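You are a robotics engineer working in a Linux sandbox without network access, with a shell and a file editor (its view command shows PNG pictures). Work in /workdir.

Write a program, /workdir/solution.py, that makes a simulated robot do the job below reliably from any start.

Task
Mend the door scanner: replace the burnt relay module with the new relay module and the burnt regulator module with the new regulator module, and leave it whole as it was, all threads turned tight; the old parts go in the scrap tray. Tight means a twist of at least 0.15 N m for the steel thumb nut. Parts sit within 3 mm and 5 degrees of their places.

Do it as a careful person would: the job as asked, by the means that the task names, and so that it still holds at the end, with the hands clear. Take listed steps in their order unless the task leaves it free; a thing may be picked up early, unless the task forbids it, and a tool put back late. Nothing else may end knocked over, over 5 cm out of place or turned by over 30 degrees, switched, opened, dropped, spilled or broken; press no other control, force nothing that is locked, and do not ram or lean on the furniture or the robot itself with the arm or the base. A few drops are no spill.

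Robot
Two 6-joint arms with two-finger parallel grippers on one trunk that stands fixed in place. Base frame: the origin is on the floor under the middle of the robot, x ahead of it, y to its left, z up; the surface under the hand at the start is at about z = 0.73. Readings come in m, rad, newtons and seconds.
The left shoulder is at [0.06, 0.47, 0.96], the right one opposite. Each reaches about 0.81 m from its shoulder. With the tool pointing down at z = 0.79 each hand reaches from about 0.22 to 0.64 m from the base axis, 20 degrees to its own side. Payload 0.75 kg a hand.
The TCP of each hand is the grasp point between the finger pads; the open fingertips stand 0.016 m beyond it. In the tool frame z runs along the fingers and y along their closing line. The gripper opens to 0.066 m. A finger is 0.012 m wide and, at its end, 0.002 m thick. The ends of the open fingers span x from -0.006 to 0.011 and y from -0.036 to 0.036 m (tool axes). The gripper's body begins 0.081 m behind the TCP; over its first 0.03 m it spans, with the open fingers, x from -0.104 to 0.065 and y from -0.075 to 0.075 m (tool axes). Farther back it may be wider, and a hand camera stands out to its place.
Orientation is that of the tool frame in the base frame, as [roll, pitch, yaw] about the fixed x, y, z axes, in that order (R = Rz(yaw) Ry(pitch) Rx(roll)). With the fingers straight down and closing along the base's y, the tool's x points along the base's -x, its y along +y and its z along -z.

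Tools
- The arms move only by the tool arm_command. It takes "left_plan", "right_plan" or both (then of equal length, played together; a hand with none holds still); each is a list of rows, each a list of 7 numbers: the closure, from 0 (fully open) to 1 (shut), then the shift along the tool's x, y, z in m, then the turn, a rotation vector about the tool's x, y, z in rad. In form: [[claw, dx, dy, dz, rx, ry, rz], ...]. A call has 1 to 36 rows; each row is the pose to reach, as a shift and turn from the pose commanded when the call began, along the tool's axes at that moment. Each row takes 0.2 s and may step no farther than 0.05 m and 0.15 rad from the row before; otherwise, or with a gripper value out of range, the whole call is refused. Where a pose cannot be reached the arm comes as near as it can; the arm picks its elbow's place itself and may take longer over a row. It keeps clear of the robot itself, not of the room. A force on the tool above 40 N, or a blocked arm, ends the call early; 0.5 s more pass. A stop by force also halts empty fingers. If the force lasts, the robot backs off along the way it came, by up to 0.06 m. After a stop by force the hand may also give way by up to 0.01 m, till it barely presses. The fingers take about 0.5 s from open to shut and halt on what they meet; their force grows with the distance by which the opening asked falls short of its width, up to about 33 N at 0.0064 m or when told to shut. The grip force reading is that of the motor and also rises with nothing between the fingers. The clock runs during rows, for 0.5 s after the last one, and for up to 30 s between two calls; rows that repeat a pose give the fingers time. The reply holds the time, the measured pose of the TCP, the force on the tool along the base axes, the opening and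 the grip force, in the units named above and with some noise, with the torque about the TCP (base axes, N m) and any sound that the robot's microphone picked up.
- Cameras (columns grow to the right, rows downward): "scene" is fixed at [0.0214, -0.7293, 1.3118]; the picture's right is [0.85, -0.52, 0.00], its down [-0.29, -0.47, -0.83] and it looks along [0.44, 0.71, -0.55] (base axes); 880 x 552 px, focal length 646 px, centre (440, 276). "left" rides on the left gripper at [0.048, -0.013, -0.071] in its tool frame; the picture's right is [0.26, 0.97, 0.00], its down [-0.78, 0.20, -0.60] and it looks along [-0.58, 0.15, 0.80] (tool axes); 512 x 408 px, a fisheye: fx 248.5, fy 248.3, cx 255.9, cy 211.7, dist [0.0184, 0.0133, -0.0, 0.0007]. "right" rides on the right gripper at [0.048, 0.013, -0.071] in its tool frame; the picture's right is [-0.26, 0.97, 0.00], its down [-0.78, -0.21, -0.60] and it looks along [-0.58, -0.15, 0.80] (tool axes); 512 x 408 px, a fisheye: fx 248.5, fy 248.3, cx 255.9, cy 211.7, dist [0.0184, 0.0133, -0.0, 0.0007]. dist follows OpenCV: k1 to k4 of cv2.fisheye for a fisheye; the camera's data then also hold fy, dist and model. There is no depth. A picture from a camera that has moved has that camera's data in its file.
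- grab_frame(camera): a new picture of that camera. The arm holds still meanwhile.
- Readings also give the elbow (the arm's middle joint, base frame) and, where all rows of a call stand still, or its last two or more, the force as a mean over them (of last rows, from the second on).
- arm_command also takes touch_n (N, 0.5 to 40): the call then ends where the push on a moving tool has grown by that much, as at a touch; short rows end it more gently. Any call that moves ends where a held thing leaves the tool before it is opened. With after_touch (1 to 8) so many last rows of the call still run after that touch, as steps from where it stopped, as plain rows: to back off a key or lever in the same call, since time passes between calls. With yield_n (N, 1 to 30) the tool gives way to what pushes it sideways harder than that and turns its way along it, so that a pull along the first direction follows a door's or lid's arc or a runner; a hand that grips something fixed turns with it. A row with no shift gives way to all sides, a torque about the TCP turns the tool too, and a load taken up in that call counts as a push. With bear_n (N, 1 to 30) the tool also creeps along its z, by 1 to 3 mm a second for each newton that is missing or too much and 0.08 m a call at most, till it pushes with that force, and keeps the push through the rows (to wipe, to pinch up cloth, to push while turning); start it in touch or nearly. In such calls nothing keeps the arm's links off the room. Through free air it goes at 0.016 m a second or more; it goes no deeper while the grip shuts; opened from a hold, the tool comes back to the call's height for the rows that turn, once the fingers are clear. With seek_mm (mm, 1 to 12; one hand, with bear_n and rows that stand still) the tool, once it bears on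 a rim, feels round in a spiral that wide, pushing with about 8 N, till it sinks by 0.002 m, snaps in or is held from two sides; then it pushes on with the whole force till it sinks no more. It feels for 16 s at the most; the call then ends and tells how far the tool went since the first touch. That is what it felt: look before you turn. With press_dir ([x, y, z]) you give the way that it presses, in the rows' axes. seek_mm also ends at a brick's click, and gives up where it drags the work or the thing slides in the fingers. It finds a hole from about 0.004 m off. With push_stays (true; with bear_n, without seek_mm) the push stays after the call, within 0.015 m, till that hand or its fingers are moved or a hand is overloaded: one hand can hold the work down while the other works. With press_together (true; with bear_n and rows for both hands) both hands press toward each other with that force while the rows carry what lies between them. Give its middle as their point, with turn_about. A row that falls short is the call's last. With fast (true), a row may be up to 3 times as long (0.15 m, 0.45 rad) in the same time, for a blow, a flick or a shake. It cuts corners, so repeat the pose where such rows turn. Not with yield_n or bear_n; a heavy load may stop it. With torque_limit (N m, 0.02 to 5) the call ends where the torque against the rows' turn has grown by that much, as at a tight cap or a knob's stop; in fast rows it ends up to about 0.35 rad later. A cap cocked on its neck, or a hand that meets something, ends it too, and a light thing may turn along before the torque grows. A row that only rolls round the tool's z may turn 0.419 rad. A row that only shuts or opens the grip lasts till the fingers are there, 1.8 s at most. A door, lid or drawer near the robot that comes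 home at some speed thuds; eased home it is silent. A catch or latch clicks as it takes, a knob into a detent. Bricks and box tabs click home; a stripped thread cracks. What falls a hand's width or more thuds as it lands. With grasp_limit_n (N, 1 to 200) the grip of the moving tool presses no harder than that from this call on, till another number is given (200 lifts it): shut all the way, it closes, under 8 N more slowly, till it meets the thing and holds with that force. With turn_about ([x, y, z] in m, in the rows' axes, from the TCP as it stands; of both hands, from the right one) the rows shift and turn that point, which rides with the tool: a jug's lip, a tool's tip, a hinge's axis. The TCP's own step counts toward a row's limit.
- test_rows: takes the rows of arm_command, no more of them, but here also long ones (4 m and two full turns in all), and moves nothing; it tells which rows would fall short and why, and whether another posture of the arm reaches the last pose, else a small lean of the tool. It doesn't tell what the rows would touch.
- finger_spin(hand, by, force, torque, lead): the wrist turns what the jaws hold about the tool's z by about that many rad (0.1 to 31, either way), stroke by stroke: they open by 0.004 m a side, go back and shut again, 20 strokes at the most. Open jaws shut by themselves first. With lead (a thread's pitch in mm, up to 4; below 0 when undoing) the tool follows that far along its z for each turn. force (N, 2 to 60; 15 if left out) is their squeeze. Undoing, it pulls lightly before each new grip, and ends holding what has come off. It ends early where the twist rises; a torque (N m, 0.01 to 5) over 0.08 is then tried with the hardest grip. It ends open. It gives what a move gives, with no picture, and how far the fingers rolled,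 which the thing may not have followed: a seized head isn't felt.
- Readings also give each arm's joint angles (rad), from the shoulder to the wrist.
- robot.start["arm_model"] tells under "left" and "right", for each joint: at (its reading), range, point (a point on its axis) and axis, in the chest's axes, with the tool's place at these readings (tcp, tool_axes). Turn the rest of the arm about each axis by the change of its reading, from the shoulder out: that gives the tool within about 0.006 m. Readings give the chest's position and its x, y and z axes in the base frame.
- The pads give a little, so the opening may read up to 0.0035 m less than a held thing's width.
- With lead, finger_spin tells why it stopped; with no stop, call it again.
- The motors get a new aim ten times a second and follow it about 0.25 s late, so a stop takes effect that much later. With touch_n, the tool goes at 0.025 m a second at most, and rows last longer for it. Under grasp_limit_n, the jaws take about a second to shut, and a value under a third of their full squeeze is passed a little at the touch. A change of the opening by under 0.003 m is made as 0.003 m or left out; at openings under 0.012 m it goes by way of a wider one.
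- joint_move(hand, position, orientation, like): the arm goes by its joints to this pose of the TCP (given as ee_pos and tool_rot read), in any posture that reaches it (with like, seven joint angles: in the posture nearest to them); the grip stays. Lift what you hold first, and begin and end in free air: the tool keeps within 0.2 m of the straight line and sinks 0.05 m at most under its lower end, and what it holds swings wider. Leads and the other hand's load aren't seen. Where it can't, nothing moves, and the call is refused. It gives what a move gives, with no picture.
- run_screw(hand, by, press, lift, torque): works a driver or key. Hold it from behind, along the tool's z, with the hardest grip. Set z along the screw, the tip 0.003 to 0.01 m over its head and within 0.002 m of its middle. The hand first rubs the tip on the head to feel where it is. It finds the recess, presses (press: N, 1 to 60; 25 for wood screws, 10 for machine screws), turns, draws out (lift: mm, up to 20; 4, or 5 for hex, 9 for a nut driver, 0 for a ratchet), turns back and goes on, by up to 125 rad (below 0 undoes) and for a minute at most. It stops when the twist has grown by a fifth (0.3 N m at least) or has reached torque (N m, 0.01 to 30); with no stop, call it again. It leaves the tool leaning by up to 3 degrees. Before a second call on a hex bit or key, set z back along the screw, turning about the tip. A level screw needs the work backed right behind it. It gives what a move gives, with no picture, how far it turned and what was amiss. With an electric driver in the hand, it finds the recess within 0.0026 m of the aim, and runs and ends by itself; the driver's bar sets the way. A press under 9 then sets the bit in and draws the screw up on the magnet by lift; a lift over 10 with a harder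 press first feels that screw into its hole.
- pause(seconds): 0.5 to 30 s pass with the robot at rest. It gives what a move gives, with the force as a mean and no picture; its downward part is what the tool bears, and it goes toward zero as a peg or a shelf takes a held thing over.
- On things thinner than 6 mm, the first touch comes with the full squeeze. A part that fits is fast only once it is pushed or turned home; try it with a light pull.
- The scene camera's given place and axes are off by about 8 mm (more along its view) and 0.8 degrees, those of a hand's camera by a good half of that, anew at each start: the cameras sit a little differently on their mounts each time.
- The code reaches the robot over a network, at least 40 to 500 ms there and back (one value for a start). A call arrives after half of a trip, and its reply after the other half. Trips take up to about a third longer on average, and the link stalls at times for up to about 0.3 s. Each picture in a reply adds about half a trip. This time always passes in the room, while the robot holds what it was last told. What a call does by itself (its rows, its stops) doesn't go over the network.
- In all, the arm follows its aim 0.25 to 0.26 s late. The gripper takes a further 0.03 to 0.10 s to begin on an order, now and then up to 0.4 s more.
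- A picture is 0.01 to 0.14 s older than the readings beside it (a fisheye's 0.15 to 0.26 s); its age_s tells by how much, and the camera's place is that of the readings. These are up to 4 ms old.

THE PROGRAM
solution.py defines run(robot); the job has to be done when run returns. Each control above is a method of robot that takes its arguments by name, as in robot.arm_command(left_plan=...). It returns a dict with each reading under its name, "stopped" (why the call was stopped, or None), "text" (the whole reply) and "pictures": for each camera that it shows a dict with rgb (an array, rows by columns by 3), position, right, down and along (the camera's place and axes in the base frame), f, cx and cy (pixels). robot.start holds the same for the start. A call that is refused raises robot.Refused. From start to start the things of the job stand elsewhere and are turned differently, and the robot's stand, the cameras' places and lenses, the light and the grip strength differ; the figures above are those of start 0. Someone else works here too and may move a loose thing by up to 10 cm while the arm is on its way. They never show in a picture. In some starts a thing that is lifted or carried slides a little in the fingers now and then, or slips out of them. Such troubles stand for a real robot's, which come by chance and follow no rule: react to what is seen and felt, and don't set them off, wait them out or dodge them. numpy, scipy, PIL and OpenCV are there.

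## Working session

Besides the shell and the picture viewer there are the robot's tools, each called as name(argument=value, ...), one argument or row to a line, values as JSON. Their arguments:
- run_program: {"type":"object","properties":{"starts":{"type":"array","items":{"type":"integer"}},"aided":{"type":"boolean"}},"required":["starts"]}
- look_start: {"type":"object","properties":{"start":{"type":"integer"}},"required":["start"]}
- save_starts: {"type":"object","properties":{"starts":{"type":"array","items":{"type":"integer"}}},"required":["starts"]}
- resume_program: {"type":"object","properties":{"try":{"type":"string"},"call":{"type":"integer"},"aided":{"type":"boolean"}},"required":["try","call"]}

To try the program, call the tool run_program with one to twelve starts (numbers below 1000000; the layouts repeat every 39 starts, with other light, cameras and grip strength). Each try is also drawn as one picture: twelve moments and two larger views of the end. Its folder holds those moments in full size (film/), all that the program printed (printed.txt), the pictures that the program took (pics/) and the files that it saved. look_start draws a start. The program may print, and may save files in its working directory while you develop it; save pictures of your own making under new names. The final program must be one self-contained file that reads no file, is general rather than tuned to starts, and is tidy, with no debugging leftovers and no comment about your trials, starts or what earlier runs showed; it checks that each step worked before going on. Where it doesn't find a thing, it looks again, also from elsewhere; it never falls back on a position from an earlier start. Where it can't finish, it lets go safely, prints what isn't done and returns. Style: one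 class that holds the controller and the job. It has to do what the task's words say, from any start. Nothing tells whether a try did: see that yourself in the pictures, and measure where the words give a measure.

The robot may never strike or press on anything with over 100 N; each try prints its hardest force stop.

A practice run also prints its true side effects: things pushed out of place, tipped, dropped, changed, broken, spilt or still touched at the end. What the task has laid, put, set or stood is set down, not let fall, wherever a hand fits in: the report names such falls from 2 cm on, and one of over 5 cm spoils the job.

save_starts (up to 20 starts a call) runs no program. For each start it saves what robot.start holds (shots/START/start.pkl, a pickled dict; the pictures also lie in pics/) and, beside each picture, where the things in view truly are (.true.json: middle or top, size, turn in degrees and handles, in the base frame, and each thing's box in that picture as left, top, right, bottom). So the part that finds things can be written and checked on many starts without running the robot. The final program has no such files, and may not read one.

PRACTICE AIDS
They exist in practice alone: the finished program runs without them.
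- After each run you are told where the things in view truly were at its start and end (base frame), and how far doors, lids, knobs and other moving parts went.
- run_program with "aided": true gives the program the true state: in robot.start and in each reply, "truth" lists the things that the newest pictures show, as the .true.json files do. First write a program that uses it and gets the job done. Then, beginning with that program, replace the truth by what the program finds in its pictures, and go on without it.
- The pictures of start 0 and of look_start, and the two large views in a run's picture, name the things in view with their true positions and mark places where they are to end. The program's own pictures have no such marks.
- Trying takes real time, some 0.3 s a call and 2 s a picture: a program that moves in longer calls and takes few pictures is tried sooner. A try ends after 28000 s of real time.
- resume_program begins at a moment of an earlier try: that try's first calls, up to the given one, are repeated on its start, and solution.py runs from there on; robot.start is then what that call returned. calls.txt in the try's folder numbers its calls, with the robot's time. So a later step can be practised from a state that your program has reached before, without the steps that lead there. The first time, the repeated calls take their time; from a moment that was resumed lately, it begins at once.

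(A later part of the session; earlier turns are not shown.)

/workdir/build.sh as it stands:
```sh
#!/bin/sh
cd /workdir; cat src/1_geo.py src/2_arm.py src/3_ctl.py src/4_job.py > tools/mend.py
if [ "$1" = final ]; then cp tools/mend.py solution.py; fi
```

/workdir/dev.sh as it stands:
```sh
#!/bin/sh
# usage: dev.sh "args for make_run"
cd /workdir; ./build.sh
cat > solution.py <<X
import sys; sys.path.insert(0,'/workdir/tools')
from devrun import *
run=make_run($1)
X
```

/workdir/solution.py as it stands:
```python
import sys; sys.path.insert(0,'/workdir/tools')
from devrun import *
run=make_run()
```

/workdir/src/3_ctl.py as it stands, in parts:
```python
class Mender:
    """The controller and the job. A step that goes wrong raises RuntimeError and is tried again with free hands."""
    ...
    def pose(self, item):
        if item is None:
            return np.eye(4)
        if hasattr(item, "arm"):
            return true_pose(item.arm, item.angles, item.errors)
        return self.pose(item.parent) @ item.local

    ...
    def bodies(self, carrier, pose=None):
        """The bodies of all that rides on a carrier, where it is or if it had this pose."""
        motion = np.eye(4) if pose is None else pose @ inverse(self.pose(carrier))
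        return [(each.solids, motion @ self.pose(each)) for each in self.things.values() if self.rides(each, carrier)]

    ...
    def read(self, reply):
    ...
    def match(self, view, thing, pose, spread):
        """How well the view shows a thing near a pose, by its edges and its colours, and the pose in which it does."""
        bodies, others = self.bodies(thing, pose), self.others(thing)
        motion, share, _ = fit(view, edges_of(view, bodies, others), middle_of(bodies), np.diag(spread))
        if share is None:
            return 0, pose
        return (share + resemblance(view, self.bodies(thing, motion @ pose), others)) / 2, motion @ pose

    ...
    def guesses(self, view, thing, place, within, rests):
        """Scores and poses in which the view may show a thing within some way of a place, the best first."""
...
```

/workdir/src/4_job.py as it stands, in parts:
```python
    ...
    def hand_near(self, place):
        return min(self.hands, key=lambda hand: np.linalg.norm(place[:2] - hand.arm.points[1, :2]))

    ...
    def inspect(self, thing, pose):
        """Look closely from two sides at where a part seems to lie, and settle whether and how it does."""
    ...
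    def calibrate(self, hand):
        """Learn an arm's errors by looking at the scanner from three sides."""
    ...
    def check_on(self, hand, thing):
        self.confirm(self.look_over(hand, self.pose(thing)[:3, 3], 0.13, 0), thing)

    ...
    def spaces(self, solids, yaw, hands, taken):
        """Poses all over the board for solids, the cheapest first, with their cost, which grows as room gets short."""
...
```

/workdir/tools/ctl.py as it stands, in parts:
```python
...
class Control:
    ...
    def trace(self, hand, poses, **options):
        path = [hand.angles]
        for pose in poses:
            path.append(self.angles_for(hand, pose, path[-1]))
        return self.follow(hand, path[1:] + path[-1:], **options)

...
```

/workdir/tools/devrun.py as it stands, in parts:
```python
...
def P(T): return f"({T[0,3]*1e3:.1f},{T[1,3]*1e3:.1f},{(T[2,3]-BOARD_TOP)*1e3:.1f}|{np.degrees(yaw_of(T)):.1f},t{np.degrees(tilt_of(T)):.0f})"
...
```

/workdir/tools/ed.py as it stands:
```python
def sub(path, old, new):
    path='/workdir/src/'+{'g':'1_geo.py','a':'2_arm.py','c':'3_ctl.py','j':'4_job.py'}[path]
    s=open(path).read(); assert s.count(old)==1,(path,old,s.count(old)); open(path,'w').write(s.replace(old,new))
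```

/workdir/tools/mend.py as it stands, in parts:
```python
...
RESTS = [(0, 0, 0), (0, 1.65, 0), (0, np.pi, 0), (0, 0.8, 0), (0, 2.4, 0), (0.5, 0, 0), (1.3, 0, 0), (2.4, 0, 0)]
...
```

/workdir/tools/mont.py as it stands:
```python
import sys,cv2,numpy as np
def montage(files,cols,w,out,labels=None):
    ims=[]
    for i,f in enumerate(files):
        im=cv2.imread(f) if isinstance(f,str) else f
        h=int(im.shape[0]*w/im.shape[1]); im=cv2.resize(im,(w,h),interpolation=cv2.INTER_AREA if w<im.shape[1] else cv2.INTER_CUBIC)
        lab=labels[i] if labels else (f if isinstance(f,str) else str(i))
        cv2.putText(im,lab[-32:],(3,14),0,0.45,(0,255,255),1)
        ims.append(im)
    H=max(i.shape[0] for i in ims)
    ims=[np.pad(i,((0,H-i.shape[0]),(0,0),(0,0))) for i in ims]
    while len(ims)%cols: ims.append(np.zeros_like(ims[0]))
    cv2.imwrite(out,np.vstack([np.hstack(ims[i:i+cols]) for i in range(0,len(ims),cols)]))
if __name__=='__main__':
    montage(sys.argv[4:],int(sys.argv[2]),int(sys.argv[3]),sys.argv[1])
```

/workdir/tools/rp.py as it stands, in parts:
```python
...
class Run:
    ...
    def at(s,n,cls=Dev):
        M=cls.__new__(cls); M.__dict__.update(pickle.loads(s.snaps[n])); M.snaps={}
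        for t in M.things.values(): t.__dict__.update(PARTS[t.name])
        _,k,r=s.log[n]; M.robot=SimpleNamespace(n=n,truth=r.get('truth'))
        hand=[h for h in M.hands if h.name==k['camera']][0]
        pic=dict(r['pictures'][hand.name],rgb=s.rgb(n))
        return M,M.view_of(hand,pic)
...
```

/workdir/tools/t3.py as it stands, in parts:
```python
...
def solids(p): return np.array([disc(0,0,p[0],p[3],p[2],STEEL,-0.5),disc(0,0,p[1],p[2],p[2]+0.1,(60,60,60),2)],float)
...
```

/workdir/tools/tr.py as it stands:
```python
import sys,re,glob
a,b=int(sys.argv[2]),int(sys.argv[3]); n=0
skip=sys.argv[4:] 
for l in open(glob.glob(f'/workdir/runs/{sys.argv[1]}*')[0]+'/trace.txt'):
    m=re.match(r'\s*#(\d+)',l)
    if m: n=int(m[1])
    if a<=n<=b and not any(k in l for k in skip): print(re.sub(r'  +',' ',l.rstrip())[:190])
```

```bash
cd /workdir && cat > tools/tscan.py <<'E'
from rp import *
import sys,re
for run in sys.argv[1:]:
    R=Run(run); lines=open(R.dir+'/trace.txt').read().splitlines()
    ns=[]
    for i,l in enumerate(lines):
        if 'look_over' in l and ' 0.13 0' in l:
            m=re.match(r'#(\d+)\s+see \w (scanner|scrap tray)',lines[i+1])
            if m: ns.append((int(m[1]),m[2]))
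    for n,name in ns:
        if n not in R.files: continue
        M,v=R.at(n); th=M.things[name]
        M.say=lambda *a:None
        g=Mender.guesses(M,v,th,v.pose[:3,3],0.2,RESTS[:3])
        print(run,n,name,len(M.bodies(th)),[f"{a:.2f}{P(b)}" for a,b in g[:2]],flush=True)
E
./py tools/tscan.py 046_start59 046_start62 046_start65 046_start69
```

```text
046_start59 396 scrap tray 1 ['0.71(332.3,-416.6,-2.5|0.7,t2)', '0.12(331.8,-365.2,-4.6|0.8,t0)']
046_start59 444 scanner 2 ['0.71(369.9,-6.2,0.4|-1.7,t1)', '0.19(694.1,-340.4,-2.1|50.4,t1)']
046_start59 486 scrap tray 2 ['0.75(333.0,-415.4,0.5|0.7,t0)', '0.39(323.2,-452.8,-28.3|90.4,t1)']
046_start59 531 scanner 2 ['0.74(370.3,-6.1,0.9|-1.8,t0)', '0.18(694.4,-346.1,-2.3|50.3,t0)']
046_start59 579 scanner 3 ['0.77(370.2,-6.9,0.3|-1.8,t0)', '0.08(474.0,-127.6,-0.5|0.6,t0)']
046_start59 623 scanner 4 ['0.75(370.1,-6.4,0.7|-1.8,t0)', '0.11(696.1,-346.7,-2.8|48.7,t0)']
046_start59 674 scanner 5 ['0.69(370.2,-7.2,0.2|-1.8,t1)', '0.22(368.3,-66.9,0.2|-1.7,t0)']
046_start59 705 scanner 5 ['0.69(370.3,-7.5,-0.5|-1.7,t1)', '0.21(368.4,-73.9,-0.2|-1.6,t0)']
046_start59 754 scanner 6 ['0.81(369.3,-7.0,-0.3|-1.6,t0)', '0.17(599.8,-262.2,2.3|45.7,t4)']
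046_start59 865 scanner 7 ['0.83(368.9,-6.1,-0.6|-1.1,t1)', '0.31(217.0,101.5,-0.0|0.8,t0)']
046_start62 331 scrap tray 1 ['0.71(378.7,-365.5,-3.0|-0.5,t2)', '0.28(378.0,-311.0,-0.8|-0.6,t0)']
046_start62 423 scanner 2 ['0.64(369.1,-3.8,0.5|-0.6,t0)', '0.07(520.6,165.4,-4.7|-1.6,t1)']
046_start62 462 scrap tray 2 ['0.70(378.9,-365.2,0.0|-0.5,t0)', '0.35(403.5,-395.3,-12.5|-90.4,t0)']
046_start62 508 scanner 2 ['0.68(367.9,-3.5,0.5|-0.6,t1)', '0.15(515.8,154.1,-1.5|-0.4,t0)']
046_start62 550 scanner 3 ['0.71(367.9,-3.3,0.6|-0.6,t1)', '0.13(425.5,-349.1,2.6|-0.1,t1)']
046_start62 592 scanner 4 ['0.70(368.0,-3.4,0.1|-0.5,t0)', '0.37(367.8,-30.9,-0.2|-0.6,t0)']
046_start62 628 scanner 5 ['0.65(368.5,-3.3,0.1|-0.4,t1)', '0.03(533.6,-162.3,-7.6|5.7,t1)']
046_start62 679 scanner 6 ['0.80(367.9,-4.2,-0.6|-0.4,t1)', '0.17(644.1,-215.9,5.8|54.1,t1)']
046_start62 783 scanner 7 ['0.77(369.0,0.2,-0.6|-1.7,t0)', '0.05(235.4,61.0,2.3|-1.9,t1)']
046_start65 336 scrap tray 1 ['0.72(376.8,-214.0,-1.5|-0.9,t2)', '0.38(365.2,-175.7,-24.5|-91.1,t3)']
046_start65 377 scanner 2 ['0.65(371.2,1.5,0.7|-0.1,t1)', '0.10(465.2,-133.4,-3.8|1.9,t1)']
046_start65 424 scrap tray 2 ['0.73(375.4,-213.5,0.2|-0.8,t0)', '0.21(387.6,-255.3,-6.7|67.6,t0)']
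046_start65 463 scanner 2 ['0.70(371.4,1.8,0.9|-0.0,t1)', '0.12(462.1,-116.0,-3.6|2.6,t2)']
046_start65 505 scanner 3 ['0.69(371.4,1.7,0.8|0.0,t1)', '0.04(389.8,-189.3,-3.6|9.7,t1)']
046_start65 544 scanner 4 ['0.74(371.8,1.2,0.4|0.0,t0)', '0.40(371.7,29.6,0.9|0.1,t0)']
046_start65 579 scanner 5 ['0.63(371.5,1.6,0.6|0.1,t1)', '0.07(518.9,132.5,-6.7|-6.4,t1)']
046_start65 619 scanner 6 ['0.77(371.3,1.0,0.3|0.0,t1)', '0.33(254.8,-48.2,-2.6|-1.2,t2)']
046_start65 731 scanner 7 ['0.77(371.1,1.4,-0.3|0.7,t1)', '0.19(253.5,53.4,-7.3|-0.2,t2)']
046_start69 354 scrap tray 1 ['0.70(376.6,-364.0,-0.0|0.1,t0)', '0.29(401.5,-407.6,-9.4|-89.9,t0)']
046_start69 397 scanner 2 ['0.71(370.3,-5.8,0.9|-0.4,t0)', '0.09(551.0,-167.7,-0.1|0.2,t0)']
046_start69 440 scrap tray 2 ['0.70(376.9,-364.5,0.2|0.1,t0)', '0.31(359.9,-392.9,-15.1|90.1,t1)']
046_start69 487 scanner 2 ['0.73(370.6,-5.8,0.9|-0.4,t0)', '0.18(504.1,128.5,-8.3|4.9,t2)']
046_start69 531 scanner 3 ['0.69(370.2,-6.0,0.7|-0.3,t0)', '0.05(494.7,-163.0,9.1|21.1,t2)']
046_start69 571 scanner 4 ['0.72(370.6,-5.7,0.5|-0.3,t0)', '0.35(370.7,-60.5,-1.0|-0.1,t1)']
046_start69 610 scanner 5 ['0.65(370.5,-6.0,0.5|-0.4,t0)', '0.02(309.6,12.3,1.6|-0.3,t1)']
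046_start69 650 scanner 6 ['0.83(370.3,-6.0,-0.0|-0.4,t1)', '0.32(257.2,-67.9,5.9|0.0,t2)']
046_start69 753 scanner 7 ['0.80(368.1,-4.2,-0.3|0.2,t0)', '0.28(256.0,49.2,0.9|0.1,t2)']
```

```bash
cd /workdir && cat > /tmp/e1.py <<'E'
from ed import sub
sub('j','''        if score < LIKELY:
            return False
        if thing.mouth:
            return self.inspect(thing, pose)
        if thing.lost:''','''        if thing.mouth:
            return score > LIKELY and self.inspect(thing, pose)
        if score < PLAIN:
            return False
        if thing.lost:''')
sub('a','''SURE = 0.35
LIKELY = 0.45
''','''SURE = 0.35
LIKELY = 0.45
PLAIN = 0.55
''')
sub('j','''            self.calibrate(hand)
        self.board = self.pose(self.scanner)''','''            self.calibrate(hand)
        self.check_on(self.hand_near(self.pose(self.tray)[:3, 3]), self.tray)
        self.board = self.pose(self.scanner)''')
sub('j','''        hands, askew = self.hands, 0.5 * (thing.solids[0, 5] > 0.04)
''','''        hands, askew, places = self.hands, 0.5 * (thing.solids[0, 5] > 0.04), []
''')
sub('j','''        return [(cost + 0.05 * abs(yaw) + askew * abs(np.sin(yaw)) + 0.5 * (np.linalg.norm((pose - self.pose(thing))[:3, 3]) < 0.03), pose)
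                for yaw in np.arange(-3, 5) * np.pi / 4 for cost, pose in self.spaces(thing.solids, yaw, hands, taken)]
''','''        for yaw in np.arange(-3, 5) * np.pi / 4:
            for cost, pose in self.spaces(thing.solids, yaw, hands, taken):
                same = np.linalg.norm((pose - self.pose(thing))[:3, 3]) < 0.03
                places.append((cost + 0.05 * abs(yaw) + askew * abs(np.sin(yaw)) + 0.5 * same, pose))
        return places
''')
E
./py /tmp/e1.py; ./py tools/tr.py 046_start60 600 760 settle "see " trial | cut -c1-170 | head -90
```

```text
#610 grip l 0 () -> 16.8
#610 slip_on left clamp (0.0,0.0,-735.0|0.0,t0)
#620 release left clamp scanner (0.0,0.0,-735.0|0.0,t0)
#622 grip l 35 () -> 34.8
#623 ===== STEP 14 put_on ['coil board'] t=974
#630 plan coil board 1 goals 0.0s left w14 o34 grasp[ 0. 0. 11.] at(485.7,104.1,11.0|-89.9,t180) goal(367.5,-4.2,39.0|-0.5,t0) hand(367.5,-4.2,50.0|-90.9,t180)
#630 look_over left [367. -4. 741.] 0.13 0
#633 pick coil board
#647 grip l 0 () -> 12.7
#647 slip_on left coil board (0.0,0.0,-702.0|0.0,t0)
 #649 STOPPED stopped in row 9 (left hand): the held thing left the tool; the commanded pose is now the measured one
Trouble: the coil board has slipped out of the fingers
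#649 free_hands
#649 lose coil board
#650 grip l 18 () -> 18.0
#657 look_over right [363. -3. 840.] 0.17 0
#660 guesses coil board 4.2s 0.61(311.8,-1.6,15.3|-54.7,t174) 0.42(313.2,-2.4,-1.1|12.3,t4) 0.21(337.3,3.1,37.8|-7.8,t0) 0.15(488.2,-139.4,71.8|-2.5,t175)
#660 inspect coil board (311.8,-1.6,15.3|-54.7,t174)
#660 look_over right [313. -2. 751.] 0.094 -0.244
#662 look_over right [313. -2. 751.] 0.094 2.156
#664 guesses coil board 7.6s 0.64(311.7,-1.9,14.1|-103.8,t176) 0.44(312.5,-2.8,-2.0|12.3,t4) 0.36(312.1,-1.5,13.8|22.7,t140) 0.33(313.6,-3.9,14.3|13.9,t23)
#664 guesses coil board 7.7s 0.72(311.0,-2.1,14.3|-100.7,t175) 0.44(312.1,3.7,36.3|-156.9,t156) 0.43(311.0,9.1,7.6|14.4,t17) 0.41(309.7,0.9,-0.1|11.9,t10)
#664 inspected coil board True (311.3,-2.0,14.3|-103.4,t175) None err[ 0.7 2.6 -0.7] dyaw -116.4 tilt 176
#664 put_aside coil board
 #670 TEST left hand would fall short: row 10 (row 10: the arm would meet the robot's body; short by 0.049 m and 0.0 rad;
 #672 TEST left hand would fall short: row 10 (row 10: the arm would meet the robot's body; short by 0.033 m and 0.0 rad;
 #673 TEST right hand would fall short: row 10 (row 10: the arm would meet the robot's body; short by 0.053 m and 0.0 rad
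 #675 TEST left hand would fall short: row 10 (row 10: the arm would meet the robot's body; short by 0.031 m and 0.0 rad;
 #676 TEST left hand would fall short: row 10 (row 10: the arm would meet the robot's body; short by 0.02 m and 0.0 rad;
 #677 TEST right hand would fall short: row 10 (row 10: the arm would meet the robot's body; short by 0.038 m and 0.0 rad
 #679 TEST right hand would fall short: row 10 (row 10: the arm would meet the robot's body; short by 0.035 m and 0.0 rad
 #682 TEST left hand would fall short: row 10 (row 10: the arm would meet the robot's body; short by 0.019 m and 0.0 rad;
 #688 TEST right hand would fall short: row 10 (row 10: the arm would meet the robot's body; short by 0.024 m and 0.0 rad
 #690 TEST left hand would fall short: row 8, 9, 10 (row 8: the arm would meet the robot's body; short by 0.024 m and 0.3
 #692 TEST right hand would fall short: row 10 (row 10: the arm would meet the robot's body; short by 0.023 m and 0.0 rad
 #693 TEST left hand would fall short: row 10 (row 10: the arm would meet the robot's body; short by 0.008 m and 0.0 rad;
 #702 TEST left hand would fall short: row 8, 9, 10 (row 8: the arm would meet the robot's body; short by 0.024 m and 0.3
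 #708 TEST left hand would fall short: row 8, 9, 10 (row 8: the arm would meet the robot's body; short by 0.024 m and 0.3
 #709 TEST right hand would fall short: row 10 (row 10: the arm would meet the robot's body; short by 0.012 m and 0.0 rad
 #723 TEST left hand would fall short: row 8, 9, 10 (row 8: the arm would meet the robot's body; short by 0.025 m and 0.3
 #739 TEST left hand would fall short: row 7, 8, 9, 10 (row 7: the arm would meet the robot's body; short by 0.005 m and
 #742 TEST left hand would fall short: row 8, 9, 10 (row 8: the arm would meet the robot's body; short by 0.025 m and 0.3
 #757 TEST left hand would fall short: row 7, 8, 9, 10 (row 7: the arm would meet the robot's body; short by 0.006 m and
 #759 TEST left hand would fall short: row 8, 9, 10 (row 8: the arm would meet the robot's body; short by 0.025 m and 0.3
```

```bash
cd /workdir && ./dev.sh "resume='046_start60', step=14, stop=15, snap=660" && grep -n "^ *659\b" runs/046_start60/calls.txt | cut -c1-200; sed -n 655,663p runs/046_start60/calls.txt | cut -c1-160
```

```text
659:659 1018.9 s arm_command
655 1014.4 s joint_move
656 1014.5 s grab_frame
657 1014.6 s grab_frame
658 1016.9 s arm_command
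659 1018.9 s arm_command
660 1019.0 s grab_frame
661 1025.2 s arm_command
662 1025.2 s grab_frame
663 1028.2 s arm_command
```

resume_program(
  try="046_start60",
  call=659,
  aided=true,
)

```text
start 60: the program ran to its end; ended at 1175 s after 99 calls; force stops 0; side effects: door plate was pushed out of place; picture: runs/047_start60/film.png
truly, at the start (base frame, m): scanner cover middle [0.418, -0.015, 0.774], turned -90.0 degrees; new relay module middle [0.35, 0.069, 0.753], turned -92.0 degrees; new regulator module middle [0.343, 0.327, 0.753], turned 137.0 degrees; steel thumb nut middle [0.418, 0.051, 0.808], turned -90.0 degrees; steel thumb nut middle [0.418, -0.081, 0.808], turned -90.0 degrees; door scrap top [0.329, -0.315, 0.745], turned -90.0 degrees; scanner back plate middle [0.418, -0.015, 0.776], turned -90.0 degrees; grey project board middle [0.406, -0.015, 0.735], turned -90.0 degrees; scrap tray middle [0.329, -0.315, 0.755], turned -90.0 degrees
truly, at the end (base frame, m): module clamp middle [0.367, -0.007, 0.766], turned -90.0 degrees; coil board middle [0.367, -0.007, 0.787], turned -90.0 degrees; scanner cover middle [0.495, -0.111, 0.768], turned -89.0 degrees; steel thumb nut middle [0.376, 0.17, 0.748], turned 138.0 degrees; steel thumb nut middle [0.267, -0.09, 0.748], turned 163.0 degrees; burnt relay module middle [0.326, -0.282, 0.757], turned -90.0 degrees; burnt regulator module middle [0.326, -0.347, 0.757], turned -90.0 degrees; door scrap top [0.328, -0.315, 0.745], turned -90.0 degrees; scrap tray middle [0.328, -0.315, 0.755], turned -90.0 degrees; scanner back plate middle [0.367, -0.007, 0.776], turned -90.0 degrees; grey project board middle [0.406, -0.015, 0.735], turned -90.0 degrees
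SUMMARY
#758 The scanner is mended.
END calls 758 time 1175.3 cpu 40.342655391
```

```bash
cd /workdir && ./py tools/tr.py 047_start60 600 760 settle "see " trial | cut -c1-190 | head -90
```

```text
#659 ===== STEP 14 put_on ['coil board'] t=1019
#663 look_over right [363. -3. 840.] 0.17 0
#666 guesses coil board 3.3s 0.60(311.4,-2.4,13.8|-65.4,t175) 0.43(312.7,-3.1,-2.0|12.4,t5) 0.20(336.1,3.3,36.6|-7.6,t1) 0.14(488.2,-130.7,71.6|16.5,t173)
#666 inspect coil board (311.4,-2.4,13.8|-65.4,t175)
#666 look_over right [312. -3. 749.] 0.092 -0.244
#668 look_over right [312. -3. 749.] 0.092 2.156
#670 guesses coil board 6.2s 0.65(311.7,-2.0,14.5|-104.6,t176) 0.45(312.6,-2.9,-1.8|12.3,t4) 0.38(312.2,-1.6,14.7|21.0,t144) 0.37(308.7,-5.4,48.0|-103.7,t154)
#670 guesses coil board 6.3s 0.74(310.6,-1.8,13.8|-94.6,t175) 0.48(311.7,-2.8,-2.2|12.4,t5) 0.39(311.4,7.3,10.7|12.8,t24) 0.38(311.5,1.5,-0.5|12.7,t11)
#670 inspected coil board True (311.1,-2.0,14.4|-91.2,t176) None err[ 0.6 2.7 -0.7] dyaw -104.2 tilt 176
#670 put_aside coil board
 #675 TEST left hand would fall short: row 10 (row 10: the arm would meet the robot's body; short by 0.05 m and 0.0 rad;
 #676 TEST left hand would fall short: row 9, 10 (row 9: the arm would meet the robot's body; short by 0.004 m and 0.07 r
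#678 plan coil board 102 goals 0.9s left w12 o32 grasp[ 0.1 66. 2.2] at(297.1,62.3,8.2|24.7,t149) goal(416.1,291.0,21.6|45.0,t87) hand(371.0,339.2,21.6|45.0,t120)
#678 pick coil board
#691 grip l 0 () -> 11.8
#691 set_down left coil board (416.1,291.0,21.6|45.0,t87)
#698 release left coil board None (415.0,293.4,20.7|45.6,t86)
#700 grip l 30 () -> 29.7
#703 lose coil board
#703 look_over left [420. 298. 762.] 0.17 0
#705 guesses coil board 3.4s 0.79(404.1,280.9,0.9|44.3,t0) 0.69(404.4,280.5,16.7|132.5,t179) 0.44(460.0,223.8,15.1|-129.2,t175) 0.39(368.2,317.7,14.9|-141.0,t175)
#705 inspect coil board (404.1,280.9,0.9|44.3,t0)
#705 look_over left [404. 281. 749.] 0.094 -0.62
#707 look_over left [404. 281. 749.] 0.094 1.78
#709 guesses coil board 6.3s 0.86(403.9,281.0,0.8|44.5,t1) 0.86(403.8,280.9,0.8|44.6,t2) 0.85(403.9,281.0,0.7|44.6,t1) 0.67(403.4,280.8,10.0|47.2,t166)
#709 guesses coil board 5.8s 0.81(403.9,280.8,0.3|44.4,t0) 0.59(406.2,283.1,1.2|44.3,t16) 0.56(409.8,284.2,17.4|48.8,t11) 0.55(403.8,281.2,9.7|52.2,t168)
#709 inspected coil board True (403.9,281.0,0.4|44.4,t0) None err[0.9 2. 0.5] dyaw -0.6 tilt 0
#713 plan coil board 1 goals 0.1s left w14 o34 grasp[ 0. 0. 11.] at(403.9,281.0,11.4|155.0,t180) goal(366.9,-4.1,39.0|-0.5,t0) hand(366.9,-4.1,50.0|-91.8,t180)
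#713 look_over left [367. -4. 741.] 0.13 0
#716 pick coil board
#732 grip l 0 () -> 12.7
#732 slip_on left coil board (0.0,0.0,-702.0|0.0,t0)
#749 release left coil board scanner (0.0,0.0,-702.0|0.0,t0)
#751 grip l 31 () -> 30.7
#752 ===== STEP 15 f [] t=1167
#752 free_hands
#753 grip l 31 () -> 30.7
The scanner is mended.
```

```bash
cd /workdir && ./dev.sh "" && cp -r src backup/src_047 && cp tools/mend.py backup/mend_047.py
```

```text
(no output)
```

run_program(
  starts=[71,72,73,74,75,76,77,78,79,80,81,82],
  aided=true,
)

```text
start 71: the program ran to its end; ended at 1339 s after 832 calls; force stops 0; side effects: none; picture: runs/048_start71/film.png
truly, at the start (base frame, m): scanner cover middle [0.468, 0.035, 0.774], turned -90.0 degrees; new relay module middle [0.303, 0.198, 0.753], turned -108.0 degrees; new regulator module middle [0.431, 0.261, 0.753], turned 154.0 degrees; steel thumb nut middle [0.468, 0.101, 0.808], turned -90.0 degrees; steel thumb nut middle [0.468, -0.031, 0.808], turned -90.0 degrees; door scrap top [0.379, -0.265, 0.745], turned -90.0 degrees; scrap tray middle [0.379, -0.265, 0.755], turned -90.0 degrees; scanner back plate middle [0.468, 0.035, 0.776], turned -90.0 degrees; grey project board middle [0.456, 0.035, 0.735], turned -90.0 degrees
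truly, at the end (base frame, m): scanner cover middle [0.467, 0.037, 0.774], turned -90.0 degrees; steel thumb nut middle [0.467, 0.103, 0.808], turned -110.0 degrees; steel thumb nut middle [0.468, -0.029, 0.808], turned -51.0 degrees; burnt relay module middle [0.38, -0.232, 0.757], turned -91.0 degrees; burnt regulator module middle [0.379, -0.296, 0.757], turned -90.0 degrees; door scrap top [0.379, -0.265, 0.745], turned -90.0 degrees; scrap tray middle [0.379, -0.265, 0.755], turned -90.0 degrees; scanner back plate middle [0.468, 0.037, 0.776], turned -90.0 degrees; grey project board middle [0.456, 0.035, 0.735], turned -90.0 degrees
SUMMARY
#832 The scanner is mended.
END calls 832 time 1338.8 cpu 126.457758957

start 72: the program ran to its end; ended at 1601 s after 992 calls; force stops 0; side effects: none; picture: runs/048_start72/film.png
truly, at the start (base frame, m): scanner cover middle [0.418, -0.015, 0.774], turned -90.0 degrees; new relay module middle [0.36, 0.161, 0.753], turned -160.0 degrees; new regulator module middle [0.398, 0.288, 0.753], turned 180.0 degrees; steel thumb nut middle [0.418, 0.051, 0.808], turned -90.0 degrees; steel thumb nut middle [0.418, -0.081, 0.808], turned -90.0 degrees; door scrap top [0.329, -0.315, 0.745], turned -90.0 degrees; scanner back plate middle [0.418, -0.015, 0.776], turned -90.0 degrees; grey project board middle [0.406, -0.015, 0.735], turned -90.0 degrees; scrap tray middle [0.329, -0.315, 0.755], turned -90.0 degrees; leaflet middle [0.678, -0.01, 0.863], turned -90.0 degrees
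truly, at the end (base frame, m): scanner cover middle [0.417, -0.016, 0.774], turned -90.0 degrees; steel thumb nut middle [0.416, 0.051, 0.808], turned -128.0 degrees; steel thumb nut middle [0.417, -0.081, 0.808], turned -29.0 degrees; burnt relay module middle [0.33, -0.281, 0.757], turned -90.0 degrees; burnt regulator module middle [0.328, -0.347, 0.757], turned -90.0 degrees; door scrap top [0.329, -0.315, 0.745], turned -90.0 degrees; scrap tray middle [0.329, -0.315, 0.755], turned -90.0 degrees; scanner back plate middle [0.417, -0.015, 0.776], turned -90.0 degrees; grey project board middle [0.406, -0.015, 0.735], turned -90.0 degrees
SUMMARY
#570 Trouble: the coil board isn't where it was
#924 Trouble: the right nut doesn't get tight
#992 The scanner is mended.
END calls 992 time 1601.2 cpu 131.020489392

start 73: the program ran to its end; ended at 1553 s after 878 calls; force stops 0; side effects: none; picture: runs/048_start73/film.png
truly, at the start (base frame, m): scanner cover middle [0.468, 0.035, 0.774], turned -90.0 degrees; new relay module middle [0.332, 0.159, 0.753], turned -153.0 degrees; new regulator module middle [0.445, 0.284, 0.753], turned 143.0 degrees; steel thumb nut middle [0.468, 0.101, 0.808], turned -90.0 degrees; steel thumb nut middle [0.468, -0.031, 0.808], turned -90.0 degrees; door scrap top [0.379, -0.265, 0.745], turned -90.0 degrees; scrap tray middle [0.379, -0.265, 0.755], turned -90.0 degrees; scanner back plate middle [0.468, 0.035, 0.776], turned -90.0 degrees; grey project board middle [0.456, 0.035, 0.735], turned -90.0 degrees
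truly, at the end (base frame, m): scanner cover middle [0.465, 0.038, 0.774], turned -90.0 degrees; steel thumb nut middle [0.465, 0.105, 0.808], turned -107.0 degrees; steel thumb nut middle [0.465, -0.027, 0.808], turned -44.0 degrees; burnt relay module middle [0.381, -0.231, 0.757], turned -91.0 degrees; burnt regulator module middle [0.379, -0.296, 0.757], turned -90.0 degrees; door scrap top [0.379, -0.265, 0.745], turned -90.0 degrees; scrap tray middle [0.379, -0.265, 0.755], turned -90.0 degrees; scanner back plate middle [0.465, 0.039, 0.776], turned -90.0 degrees; grey project board middle [0.456, 0.035, 0.735], turned -90.0 degrees
SUMMARY
#878 The scanner is mended.
END calls 878 time 1553.0 cpu 112.046066187

start 74: the program ran to its end; ended at 1378 s after 885 calls; force stops 0; side effects: none; picture: runs/048_start74/film.png
truly, at the start (base frame, m): scanner cover middle [0.518, 0.085, 0.774], turned -90.0 degrees; new relay module middle [0.401, 0.283, 0.753], turned -73.0 degrees; new regulator module middle [0.379, 0.381, 0.753], turned 117.0 degrees; steel thumb nut middle [0.518, 0.151, 0.808], turned -90.0 degrees; steel thumb nut middle [0.518, 0.019, 0.808], turned -90.0 degrees; door scrap top [0.429, -0.215, 0.745], turned -90.0 degrees; scanner back plate middle [0.518, 0.085, 0.776], turned -90.0 degrees; grey project board middle [0.506, 0.085, 0.735], turned -90.0 degrees; scrap tray middle [0.429, -0.215, 0.755], turned -90.0 degrees
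truly, at the end (base frame, m): scanner cover middle [0.517, 0.085, 0.774], turned -91.0 degrees; steel thumb nut middle [0.517, 0.151, 0.808], turned -111.0 degrees; steel thumb nut middle [0.514, 0.02, 0.808], turned -54.0 degrees; burnt relay module middle [0.43, -0.181, 0.757], turned -90.0 degrees; burnt regulator module middle [0.428, -0.245, 0.757], turned -91.0 degrees; door scrap top [0.429, -0.215, 0.745], turned -90.0 degrees; scrap tray middle [0.429, -0.215, 0.755], turned -90.0 degrees; scanner back plate middle [0.516, 0.085, 0.776], turned -91.0 degrees; grey project board middle [0.506, 0.085, 0.735], turned -90.0 degrees
SUMMARY
#885 The scanner is mended.
END calls 885 time 1378.1 cpu 112.76859162999999

start 75: the program ran to its end; ended at 1609 s after 977 calls; force stops 0; side effects: none; picture: runs/048_start75/film.png
truly, at the start (base frame, m): scanner cover middle [0.418, -0.065, 0.774], turned -90.0 degrees; new relay module middle [0.332, 0.018, 0.753], turned 13.0 degrees; new regulator module middle [0.376, 0.252, 0.753], turned 79.0 degrees; steel thumb nut middle [0.418, 0.001, 0.808], turned -90.0 degrees; steel thumb nut middle [0.418, -0.131, 0.808], turned -90.0 degrees; door scrap top [0.329, -0.365, 0.745], turned -90.0 degrees; scrap tray middle [0.329, -0.365, 0.755], turned -90.0 degrees; scanner back plate middle [0.418, -0.065, 0.776], turned -90.0 degrees; grey project board middle [0.406, -0.065, 0.735], turned -90.0 degrees; leaflet middle [0.681, -0.077, 0.863], turned -90.0 degrees
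truly, at the end (base frame, m): scanner cover middle [0.419, -0.065, 0.774], turned -90.0 degrees; steel thumb nut middle [0.418, 0.0, 0.808], turned -99.0 degrees; steel thumb nut middle [0.418, -0.132, 0.808], turned -2.0 degrees; burnt relay module middle [0.327, -0.331, 0.757], turned -90.0 degrees; burnt regulator module middle [0.33, -0.396, 0.757], turned -90.0 degrees; door scrap top [0.329, -0.365, 0.745], turned -90.0 degrees; scrap tray middle [0.329, -0.365, 0.755], turned -90.0 degrees; scanner back plate middle [0.418, -0.066, 0.776], turned -90.0 degrees; grey project board middle [0.406, -0.065, 0.735], turned -90.0 degrees; leaflet middle [0.681, -0.077, 0.863], turned -90.0 degrees; blue plug middle [0.424, 0.692, 0.736], turned 90.0 degrees
SUMMARY
#420 Trouble: the new relay isn't where it was
#977 The scanner is mended.
END calls 977 time 1609.3 cpu 134.953872701

start 76: the program ran to its end; ended at 1488 s after 882 calls; force stops 0; side effects: none; picture: runs/048_start76/film.png
truly, at the start (base frame, m): scanner cover middle [0.418, -0.015, 0.774], turned -90.0 degrees; new relay module middle [0.393, 0.115, 0.753], turned 166.0 degrees; new regulator module middle [0.297, 0.284, 0.753], turned 172.0 degrees; steel thumb nut middle [0.418, 0.051, 0.808], turned -90.0 degrees; steel thumb nut middle [0.418, -0.081, 0.808], turned -90.0 degrees; door scrap top [0.329, -0.315, 0.745], turned -90.0 degrees; scrap tray middle [0.329, -0.315, 0.755], turned -90.0 degrees; scanner back plate middle [0.418, -0.015, 0.776], turned -90.0 degrees; grey project board middle [0.406, -0.015, 0.735], turned -90.0 degrees; leaflet middle [0.683, -0.013, 0.863], turned -92.0 degrees
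truly, at the end (base frame, m): scanner cover middle [0.418, -0.015, 0.774], turned -90.0 degrees; steel thumb nut middle [0.417, 0.05, 0.808], turned -108.0 degrees; steel thumb nut middle [0.417, -0.082, 0.808], turned -15.0 degrees; burnt relay module middle [0.328, -0.278, 0.757], turned -90.0 degrees; burnt regulator module middle [0.334, -0.343, 0.757], turned -90.0 degrees; door scrap top [0.329, -0.315, 0.745], turned -90.0 degrees; scrap tray middle [0.329, -0.315, 0.755], turned -90.0 degrees; scanner back plate middle [0.417, -0.016, 0.776], turned -90.0 degrees; grey project board middle [0.406, -0.015, 0.735], turned -90.0 degrees
SUMMARY
#882 The scanner is mended.
END calls 882 time 1488.2 cpu 128.675808618

start 77: the program ran to its end; ended at 1408 s after 900 calls; force stops 0; side effects: none; picture: runs/048_start77/film.png
truly, at the start (base frame, m): scanner cover middle [0.418, -0.015, 0.774], turned -90.0 degrees; new relay module middle [0.35, 0.161, 0.753], turned -113.0 degrees; new regulator module middle [0.316, 0.314, 0.753], turned -92.0 degrees; steel thumb nut middle [0.418, 0.051, 0.808], turned -90.0 degrees; steel thumb nut middle [0.418, -0.081, 0.808], turned -90.0 degrees; door scrap top [0.329, -0.315, 0.745], turned -90.0 degrees; scrap tray middle [0.329, -0.315, 0.755], turned -90.0 degrees; scanner back plate middle [0.418, -0.015, 0.776], turned -90.0 degrees; grey project board middle [0.406, -0.015, 0.735], turned -90.0 degrees; leaflet middle [0.676, -0.015, 0.863], turned -90.0 degrees
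truly, at the end (base frame, m): scanner cover middle [0.418, -0.014, 0.774], turned -90.0 degrees; steel thumb nut middle [0.418, 0.052, 0.808], turned -132.0 degrees; steel thumb nut middle [0.418, -0.08, 0.808], turned -25.0 degrees; burnt relay module middle [0.329, -0.279, 0.757], turned -90.0 degrees; burnt regulator module middle [0.329, -0.345, 0.757], turned -90.0 degrees; door scrap top [0.329, -0.315, 0.745], turned -90.0 degrees; scrap tray middle [0.329, -0.315, 0.755], turned -90.0 degrees; scanner back plate middle [0.418, -0.014, 0.776], turned -90.0 degrees; grey project board middle [0.406, -0.015, 0.735], turned -90.0 degrees
SUMMARY
#587 Trouble: the cover isn't where it was
#900 The scanner is mended.
END calls 900 time 1408.1 cpu 194.856890864

start 78: the program ran to its end; ended at 1432 s after 950 calls; force stops 0; side effects: none; picture: runs/048_start78/film.png
truly, at the start (base frame, m): scanner cover middle [0.418, -0.065, 0.774], turned -90.0 degrees; new relay module middle [0.446, 0.095, 0.753], turned -51.0 degrees; new regulator module middle [0.328, 0.154, 0.753], turned -42.0 degrees; steel thumb nut middle [0.419, 0.001, 0.808], turned -90.0 degrees; steel thumb nut middle [0.419, -0.131, 0.808], turned -90.0 degrees; door scrap top [0.329, -0.365, 0.745], turned -90.0 degrees; scrap tray middle [0.329, -0.365, 0.755], turned -90.0 degrees; scanner back plate middle [0.418, -0.065, 0.776], turned -90.0 degrees; grey project board middle [0.406, -0.065, 0.735], turned -90.0 degrees; leaflet middle [0.681, -0.052, 0.863], turned -92.0 degrees
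truly, at the end (base frame, m): scanner cover middle [0.415, -0.065, 0.774], turned -91.0 degrees; steel thumb nut middle [0.416, 0.002, 0.808], turned -125.0 degrees; steel thumb nut middle [0.414, -0.13, 0.808], turned -26.0 degrees; burnt relay module middle [0.33, -0.333, 0.757], turned -90.0 degrees; burnt regulator module middle [0.331, -0.397, 0.757], turned -90.0 degrees; door scrap top [0.329, -0.365, 0.745], turned -90.0 degrees; scrap tray middle [0.329, -0.365, 0.755], turned -90.0 degrees; scanner back plate middle [0.415, -0.064, 0.776], turned -91.0 degrees; grey project board middle [0.406, -0.065, 0.735], turned -90.0 degrees; leaflet middle [0.681, -0.052, 0.863], turned -92.0 degrees; blue plug middle [0.424, 0.692, 0.736], turned 90.0 degrees
SUMMARY
#950 The scanner is mended.
END calls 950 time 1431.8 cpu 146.300584601

start 79: the program ran to its end; ended at 2568 s after 917 calls; force stops 2, the hardest at 47 N; side effects: door relay old on the floor; door plate was pushed out of place; picture: runs/048_start79/film.png
truly, at the start (base frame, m): scanner cover middle [0.469, -0.065, 0.774], turned -90.0 degrees; new relay module middle [0.325, 0.13, 0.753], turned 20.0 degrees; new regulator module middle [0.474, 0.167, 0.753], turned -123.0 degrees; steel thumb nut middle [0.468, 0.001, 0.808], turned -90.0 degrees; steel thumb nut middle [0.469, -0.131, 0.808], turned -90.0 degrees; door scrap top [0.379, -0.365, 0.745], turned -90.0 degrees; scanner back plate middle [0.469, -0.065, 0.776], turned -90.0 degrees; grey project board middle [0.456, -0.065, 0.735], turned -90.0 degrees; scrap tray middle [0.379, -0.365, 0.755], turned -90.0 degrees
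truly, at the end (base frame, m): module clamp middle [0.316, 0.226, 0.76], turned -91.0 degrees; coil board middle [0.552, 0.184, 0.748], turned -91.0 degrees; scanner cover middle [0.49, -0.114, 0.768], turned -91.0 degrees; new relay module middle [0.38, 0.182, 0.753], turned -91.0 degrees; new regulator module middle [0.474, 0.167, 0.753], turned -123.0 degrees; steel thumb nut middle [0.48, 0.092, 0.748], turned 158.0 degrees; steel thumb nut middle [0.376, -0.175, 0.748], turned 140.0 degrees; burnt regulator module middle [0.373, -0.032, 0.763], turned -91.0 degrees; door scrap top [0.379, -0.365, 0.745], turned -90.0 degrees; scrap tray middle [0.379, -0.365, 0.755], turned -90.0 degrees; grey project board middle [0.456, -0.065, 0.735], turned -90.0 degrees; scanner back plate middle [0.373, -0.003, 0.776], turned -91.0 degrees
SUMMARY
#391 Trouble: the right hand was stopped: stopped in row 2 (right hand): the force on the tool passed its limit at 44 N (the readings are from after the st
#394 Trouble: the right hand was stopped: stopped in row 2 (right hand): the force on the tool passed its limit at 47 N (the readings are from after the st
#493 Trouble: can't find the burnt relay
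#576 Trouble: can't find the burnt relay
#659 Trouble: can't find the burnt relay
#741 Trouble: can't find the burnt relay
#826 Trouble: can't find the burnt relay
#912 Trouble: can't find the burnt relay
#917 Not done: put the burnt relay in the tray; plug in the new relay; put the burnt regulator in the tray; plug in the new regulator; put the clamp back; 
END calls 917 time 2567.6 cpu 1131.8313108569998

start 80: the program ran to its end; ended at 1495 s after 1004 calls; force stops 0; side effects: none; picture: runs/048_start80/film.png
truly, at the start (base frame, m): scanner cover middle [0.418, -0.115, 0.774], turned -90.0 degrees; new relay module middle [0.392, 0.037, 0.753], turned 49.0 degrees; new regulator module middle [0.341, 0.181, 0.753], turned 126.0 degrees; steel thumb nut middle [0.418, -0.049, 0.808], turned -90.0 degrees; steel thumb nut middle [0.418, -0.181, 0.808], turned -90.0 degrees; door scrap top [0.329, -0.415, 0.745], turned -90.0 degrees; scrap tray middle [0.329, -0.415, 0.755], turned -90.0 degrees; scanner back plate middle [0.418, -0.115, 0.776], turned -90.0 degrees; grey project board middle [0.406, -0.115, 0.735], turned -90.0 degrees; leaflet middle [0.682, -0.102, 0.863], turned -91.0 degrees
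truly, at the end (base frame, m): scanner cover middle [0.422, -0.112, 0.774], turned -90.0 degrees; steel thumb nut middle [0.421, -0.047, 0.808], turned -130.0 degrees; steel thumb nut middle [0.421, -0.179, 0.808], turned -45.0 degrees; burnt relay module middle [0.329, -0.381, 0.757], turned -91.0 degrees; burnt regulator module middle [0.326, -0.448, 0.757], turned -90.0 degrees; door scrap top [0.329, -0.415, 0.745], turned -90.0 degrees; scrap tray middle [0.329, -0.415, 0.755], turned -90.0 degrees; scanner back plate middle [0.421, -0.113, 0.776], turned -90.0 degrees; grey project board middle [0.406, -0.115, 0.735], turned -90.0 degrees; blue plug middle [0.424, 0.642, 0.736], turned 90.0 degrees; leaflet middle [0.682, -0.102, 0.863], turned -91.0 degrees
SUMMARY
#453 Trouble: the clamp isn't where it was
#825 Trouble: the right nut isn't where it was
#1004 The scanner is mended.
END calls 1004 time 1495.4 cpu 196.983835506

start 81: the program ran to its end; ended at 1593 s after 849 calls; force stops 0; side effects: none; picture: runs/048_start81/film.png
truly, at the start (base frame, m): scanner cover middle [0.418, -0.015, 0.774], turned -90.0 degrees; new relay module middle [0.419, 0.154, 0.753], turned 164.0 degrees; new regulator module middle [0.27, 0.307, 0.753], turned -100.0 degrees; steel thumb nut middle [0.418, 0.051, 0.808], turned -90.0 degrees; steel thumb nut middle [0.418, -0.081, 0.808], turned -90.0 degrees; door scrap top [0.329, -0.315, 0.745], turned -90.0 degrees; scanner back plate middle [0.418, -0.015, 0.776], turned -90.0 degrees; grey project board middle [0.406, -0.015, 0.735], turned -90.0 degrees; scrap tray middle [0.329, -0.315, 0.755], turned -90.0 degrees; leaflet middle [0.676, -0.015, 0.863], turned -90.0 degrees
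truly, at the end (base frame, m): scanner cover middle [0.419, -0.016, 0.774], turned -90.0 degrees; steel thumb nut middle [0.418, 0.05, 0.808], turned -110.0 degrees; steel thumb nut middle [0.418, -0.082, 0.808], turned -30.0 degrees; burnt relay module middle [0.329, -0.28, 0.757], turned -90.0 degrees; burnt regulator module middle [0.331, -0.344, 0.757], turned -91.0 degrees; door scrap top [0.329, -0.315, 0.745], turned -90.0 degrees; scrap tray middle [0.329, -0.315, 0.755], turned -90.0 degrees; scanner back plate middle [0.418, -0.016, 0.776], turned -90.0 degrees; grey project board middle [0.406, -0.015, 0.735], turned -90.0 degrees
SUMMARY
#849 The scanner is mended.
END calls 849 time 1593.0 cpu 128.283519898

start 82: the program ran to its end; ended at 1332 s after 886 calls; force stops 0; side effects: none; picture: runs/048_start82/film.png
truly, at the start (base frame, m): scanner cover middle [0.518, 0.085, 0.774], turned -90.0 degrees; new relay module middle [0.358, 0.172, 0.753], turned -166.0 degrees; new regulator module middle [0.384, 0.42, 0.753], turned -19.0 degrees; steel thumb nut middle [0.518, 0.151, 0.808], turned -90.0 degrees; steel thumb nut middle [0.518, 0.019, 0.808], turned -90.0 degrees; door scrap top [0.429, -0.215, 0.745], turned -90.0 degrees; scrap tray middle [0.429, -0.215, 0.755], turned -90.0 degrees; scanner back plate middle [0.518, 0.085, 0.776], turned -90.0 degrees; grey project board middle [0.506, 0.085, 0.735], turned -90.0 degrees; leaflet middle [0.78, 0.101, 0.863], turned -89.0 degrees
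truly, at the end (base frame, m): scanner cover middle [0.518, 0.083, 0.774], turned -91.0 degrees; steel thumb nut middle [0.518, 0.149, 0.808], turned -115.0 degrees; steel thumb nut middle [0.517, 0.017, 0.808], turned -54.0 degrees; burnt relay module middle [0.43, -0.181, 0.757], turned -91.0 degrees; burnt regulator module middle [0.432, -0.242, 0.757], turned -91.0 degrees; door scrap top [0.429, -0.215, 0.745], turned -90.0 degrees; scrap tray middle [0.429, -0.215, 0.755], turned -90.0 degrees; grey project board middle [0.506, 0.085, 0.735], turned -90.0 degrees; scanner back plate middle [0.517, 0.083, 0.776], turned -91.0 degrees
SUMMARY
#886 The scanner is mended.
END calls 886 time 1332.2 cpu 127.698668456
```

```bash
cd /workdir && ./py tools/tr.py 048_start79 355 420 | cut -c1-200; cat tools/jl.py
```

```text
#357 look_over right [ 360. -341. 741.] 0.13 0
#359 see r scrap tray: ok 0.36 d[ 0. 0.2 -0. ][-0. 0. -0.1] (360.1,-340.5,0.0|91.2,t0) err[-18.9 24.5 0. ] dyaw 91.2 tilt 0
#359 pull right burnt relay (327.1,-341.2,4.0|91.2,t0)
#359 hold_down left 0.086
#363 see l scanner: ok 0.77 d[ 0.7 -2. 1. ][-0.3 -0. -0.2] (373.0,-2.8,0.0|0.4,t0) err[-0. 0.2 0.5] dyaw 1.4 tilt 0
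#364 settle l 1 calls miss[-0.6 -0.2 0.8][-0.2 0.2 -0. ]
#367 pick burnt relay
#370 see r scanner: ok 0.66 d[0. 0.1 0.2][-0.1 0. 0. ] (373.1,-2.7,0.0|0.5,t0) err[0.1 0.3 0.5] dyaw 1.5 tilt 0
#372 see r scanner: ok 0.61 d[-0.1 0.2 0.6][-0.1 0.1 0. ] (373.0,-2.3,0.0|0.5,t0) err[0. 0.7 0.5] dyaw 1.5 tilt 0
#374 settle r 2 calls miss[-0.1 -0. 0.8][-0.2 0.2 0.2]
#379 settle r 5 calls miss[0.4 0.4 0.3][ 0.4 -0.1 0.1]
#380 grip r 0 () -> 14.4
 #382 HEARD pop
#384 match scanner 0.58 (372.8,-2.4,0.6|0.4,t0) err[0. 0.7 0.5] dyaw 1.5 tilt 0
#384 set_down right burnt relay (327.1,-341.2,4.0|91.2,t0)
#388 see r burnt relay: ok 0.38 d[-0.6 -0.1 1.5][-0. 0.3 0.1] (326.3,-336.3,84.5|91.1,t1) err[ 7.3 -0.6 -0.6] dyaw 1.1 tilt 2
 #391 STOPPED stopped in row 2 (right hand): the force on the tool passed its limit at 44 N (the readings are from after the stop); the commanded pose is now the measured one
Trouble: the right hand was stopped: stopped in row 2 (right hand): the force on the tool passed its limit at 44 N (the readings are from after the stop); the commanded pose is now the measu
#391 free_hands
#391 set_down right burnt relay (327.1,-341.2,4.0|91.2,t0)
#393 see r burnt relay: NO 0.0 d[0.3 0. 0.1][ 0. -0.1 -0. ] (328.6,-339.6,17.6|91.3,t1) err[ 6.5 -1.6 -0.5] dyaw 1.3 tilt 4
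#393 see r burnt relay: NO 0.06 d[ 1.1 0. -0.3][ 0. -0.3 -0. ] (328.6,-339.6,17.6|91.3,t1) err[ 6.5 -1.6 -0.5] dyaw 1.3 tilt 4
 #394 STOPPED stopped in row 2 (right hand): the force on the tool passed its limit at 47 N (the readings are from after the stop); the commanded pose is now the measured one
Trouble: the right hand was stopped: stopped in row 2 (right hand): the force on the tool passed its limit at 47 N (the readings are from after the stop); the commanded pose is now the measu
#394 free_hands
#394 lose burnt relay
 #395 HEARD thud
#395 grip r 32 () -> 32.2
 #396 HEARD thud, thud
#397 grip l 57 () -> 56.8
#406 look_over right [ 328. -339. 771.] 0.17 0
#408 guesses burnt relay 5.1s 0.42(353.1,-422.5,0.5|-167.2,t1) 0.34(352.8,-423.8,2.4|14.5,t1) 0.33(218.4,-249.4,0.5|-151.1,t0) 0.32(350.1,-413.5,23.3|154.0,t179)
#408 look_over right [ 328. -339. 771.] 0.17 2
#410 see r right: NO 0.51 d[ 0. 0. -0.][ 0. -0. 0.] (329.5,-338.9,168.8|103.3,t180)
#410 guesses burnt relay 5.8s 0.47(352.5,-405.8,33.9|-179.3,t3) 0.44(353.1,-425.6,2.6|-179.0,t2) 0.43(349.9,-425.7,2.3|0.1,t2) 0.43(245.8,-254.4,-0.4|-179.3,t0)
#410 inspect burnt relay (352.5,-405.8,33.9|-179.3,t3)
#410 look_over right [ 352. -405. 787.] 0.103 -0.37
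#413 look_over right [ 352. -405. 787.] 0.103 2.03
#415 see r right: NO 0.48 d[ 0. 0. -0.][ 0. -0. -0.] (353.2,-406.6,105.6|123.1,t179)
#415 guesses burnt relay 5.8s 0.39(360.0,-414.3,5.9|1.6,t51) 0.34(360.3,-414.6,5.5|-177.8,t42) 0.33(351.2,-418.9,0.8|0.5,t0) 0.31(351.2,-418.9,0.7|-179.4,t1)
#415 trial 0.36 0.11 r0.39 r0.26 misfit 0.3 (359.9,-414.0,5.8|1.5,t54)
#415 trial 0.32 0.12 r0.36 r0.25 misfit 0.0 (360.2,-414.3,5.8|-177.9,t42)
#415 trial 0.25 0.40 r0.41 r0.48 misfit 4.3 (350.6,-418.4,4.4|1.1,t1)
#415 trial 0.22 0.26 r0.40 r0.49 misfit 4.5 (350.6,-418.4,4.5|-178.8,t0)
#415 guesses burnt relay 6.1s 0.45(346.9,-419.9,1.0|1.0,t0) 0.42(348.1,-416.6,25.6|-10.2,t179) 0.39(352.6,-408.5,29.6|0.9,t1) 0.39(349.7,-422.2,2.7|179.4,t2)
#415 trial 0.47 0.18 r0.29 r0.51 misfit 1.3 (347.1,-419.6,1.4|1.1,t1)
#415 trial 0.35 0.32 r0.36 r0.49 misfit 0.0 (348.7,-414.3,31.1|-24.4,t177)
#415 trial 0.39 0.05 r-0.01 r0.39 misfit 1.7 (352.5,-408.5,29.4|0.9,t1)
#415 trial 0.52 0.04 r0.33 r0.49 misfit 2.6 (349.8,-422.0,3.3|179.8,t2)
#415 inspected burnt relay False (328.5,-339.3,18.1|91.1,t0) None T-
#415 look_over right [ 328. -339. 771.] 0.17 -2
#418 guesses burnt relay 5.2s 0.34(251.9,-321.6,25.7|140.5,t180) 0.30(252.0,-485.7,-0.4|-179.3,t1) 0.30(249.6,-329.0,1.4|0.7,t1) 0.29(252.0,-485.7,-0.5|0.7,t1)
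#418 look_over left [380. 160.] 0.17 0
import sys,pickle,glob,numpy as np
np.set_printoptions(precision=3,suppress=True,linewidth=220)
L=pickle.load(open(glob.glob(f'/workdir/runs/{sys.argv[1]}*')[0]+'/log.pkl','rb'))
for n in range(int(sys.argv[2]),int(sys.argv[3])+1):
    name,k,r=L[n]
    if name!='arm_command': print(n,name,k); continue
    h='left' if 'left_plan' in k else 'right'; p=k[h+'_plan']
    print(n,h[0],len(p),np.array(p[-1]),{a:b for a,b in k.items() if 'plan' not in a and a!='fast'},'ee',np.array(r[h+'_ee_pos']),'q',np.array(r[h+'_joint angles'])[[0,1,3,4,5,6]],'F',r[h+'_wrist_force'],'Tz',r[h+'_wrist_torque'][2],'w',r[h+'_width'],(r['stopped'] or '')[:30])
```

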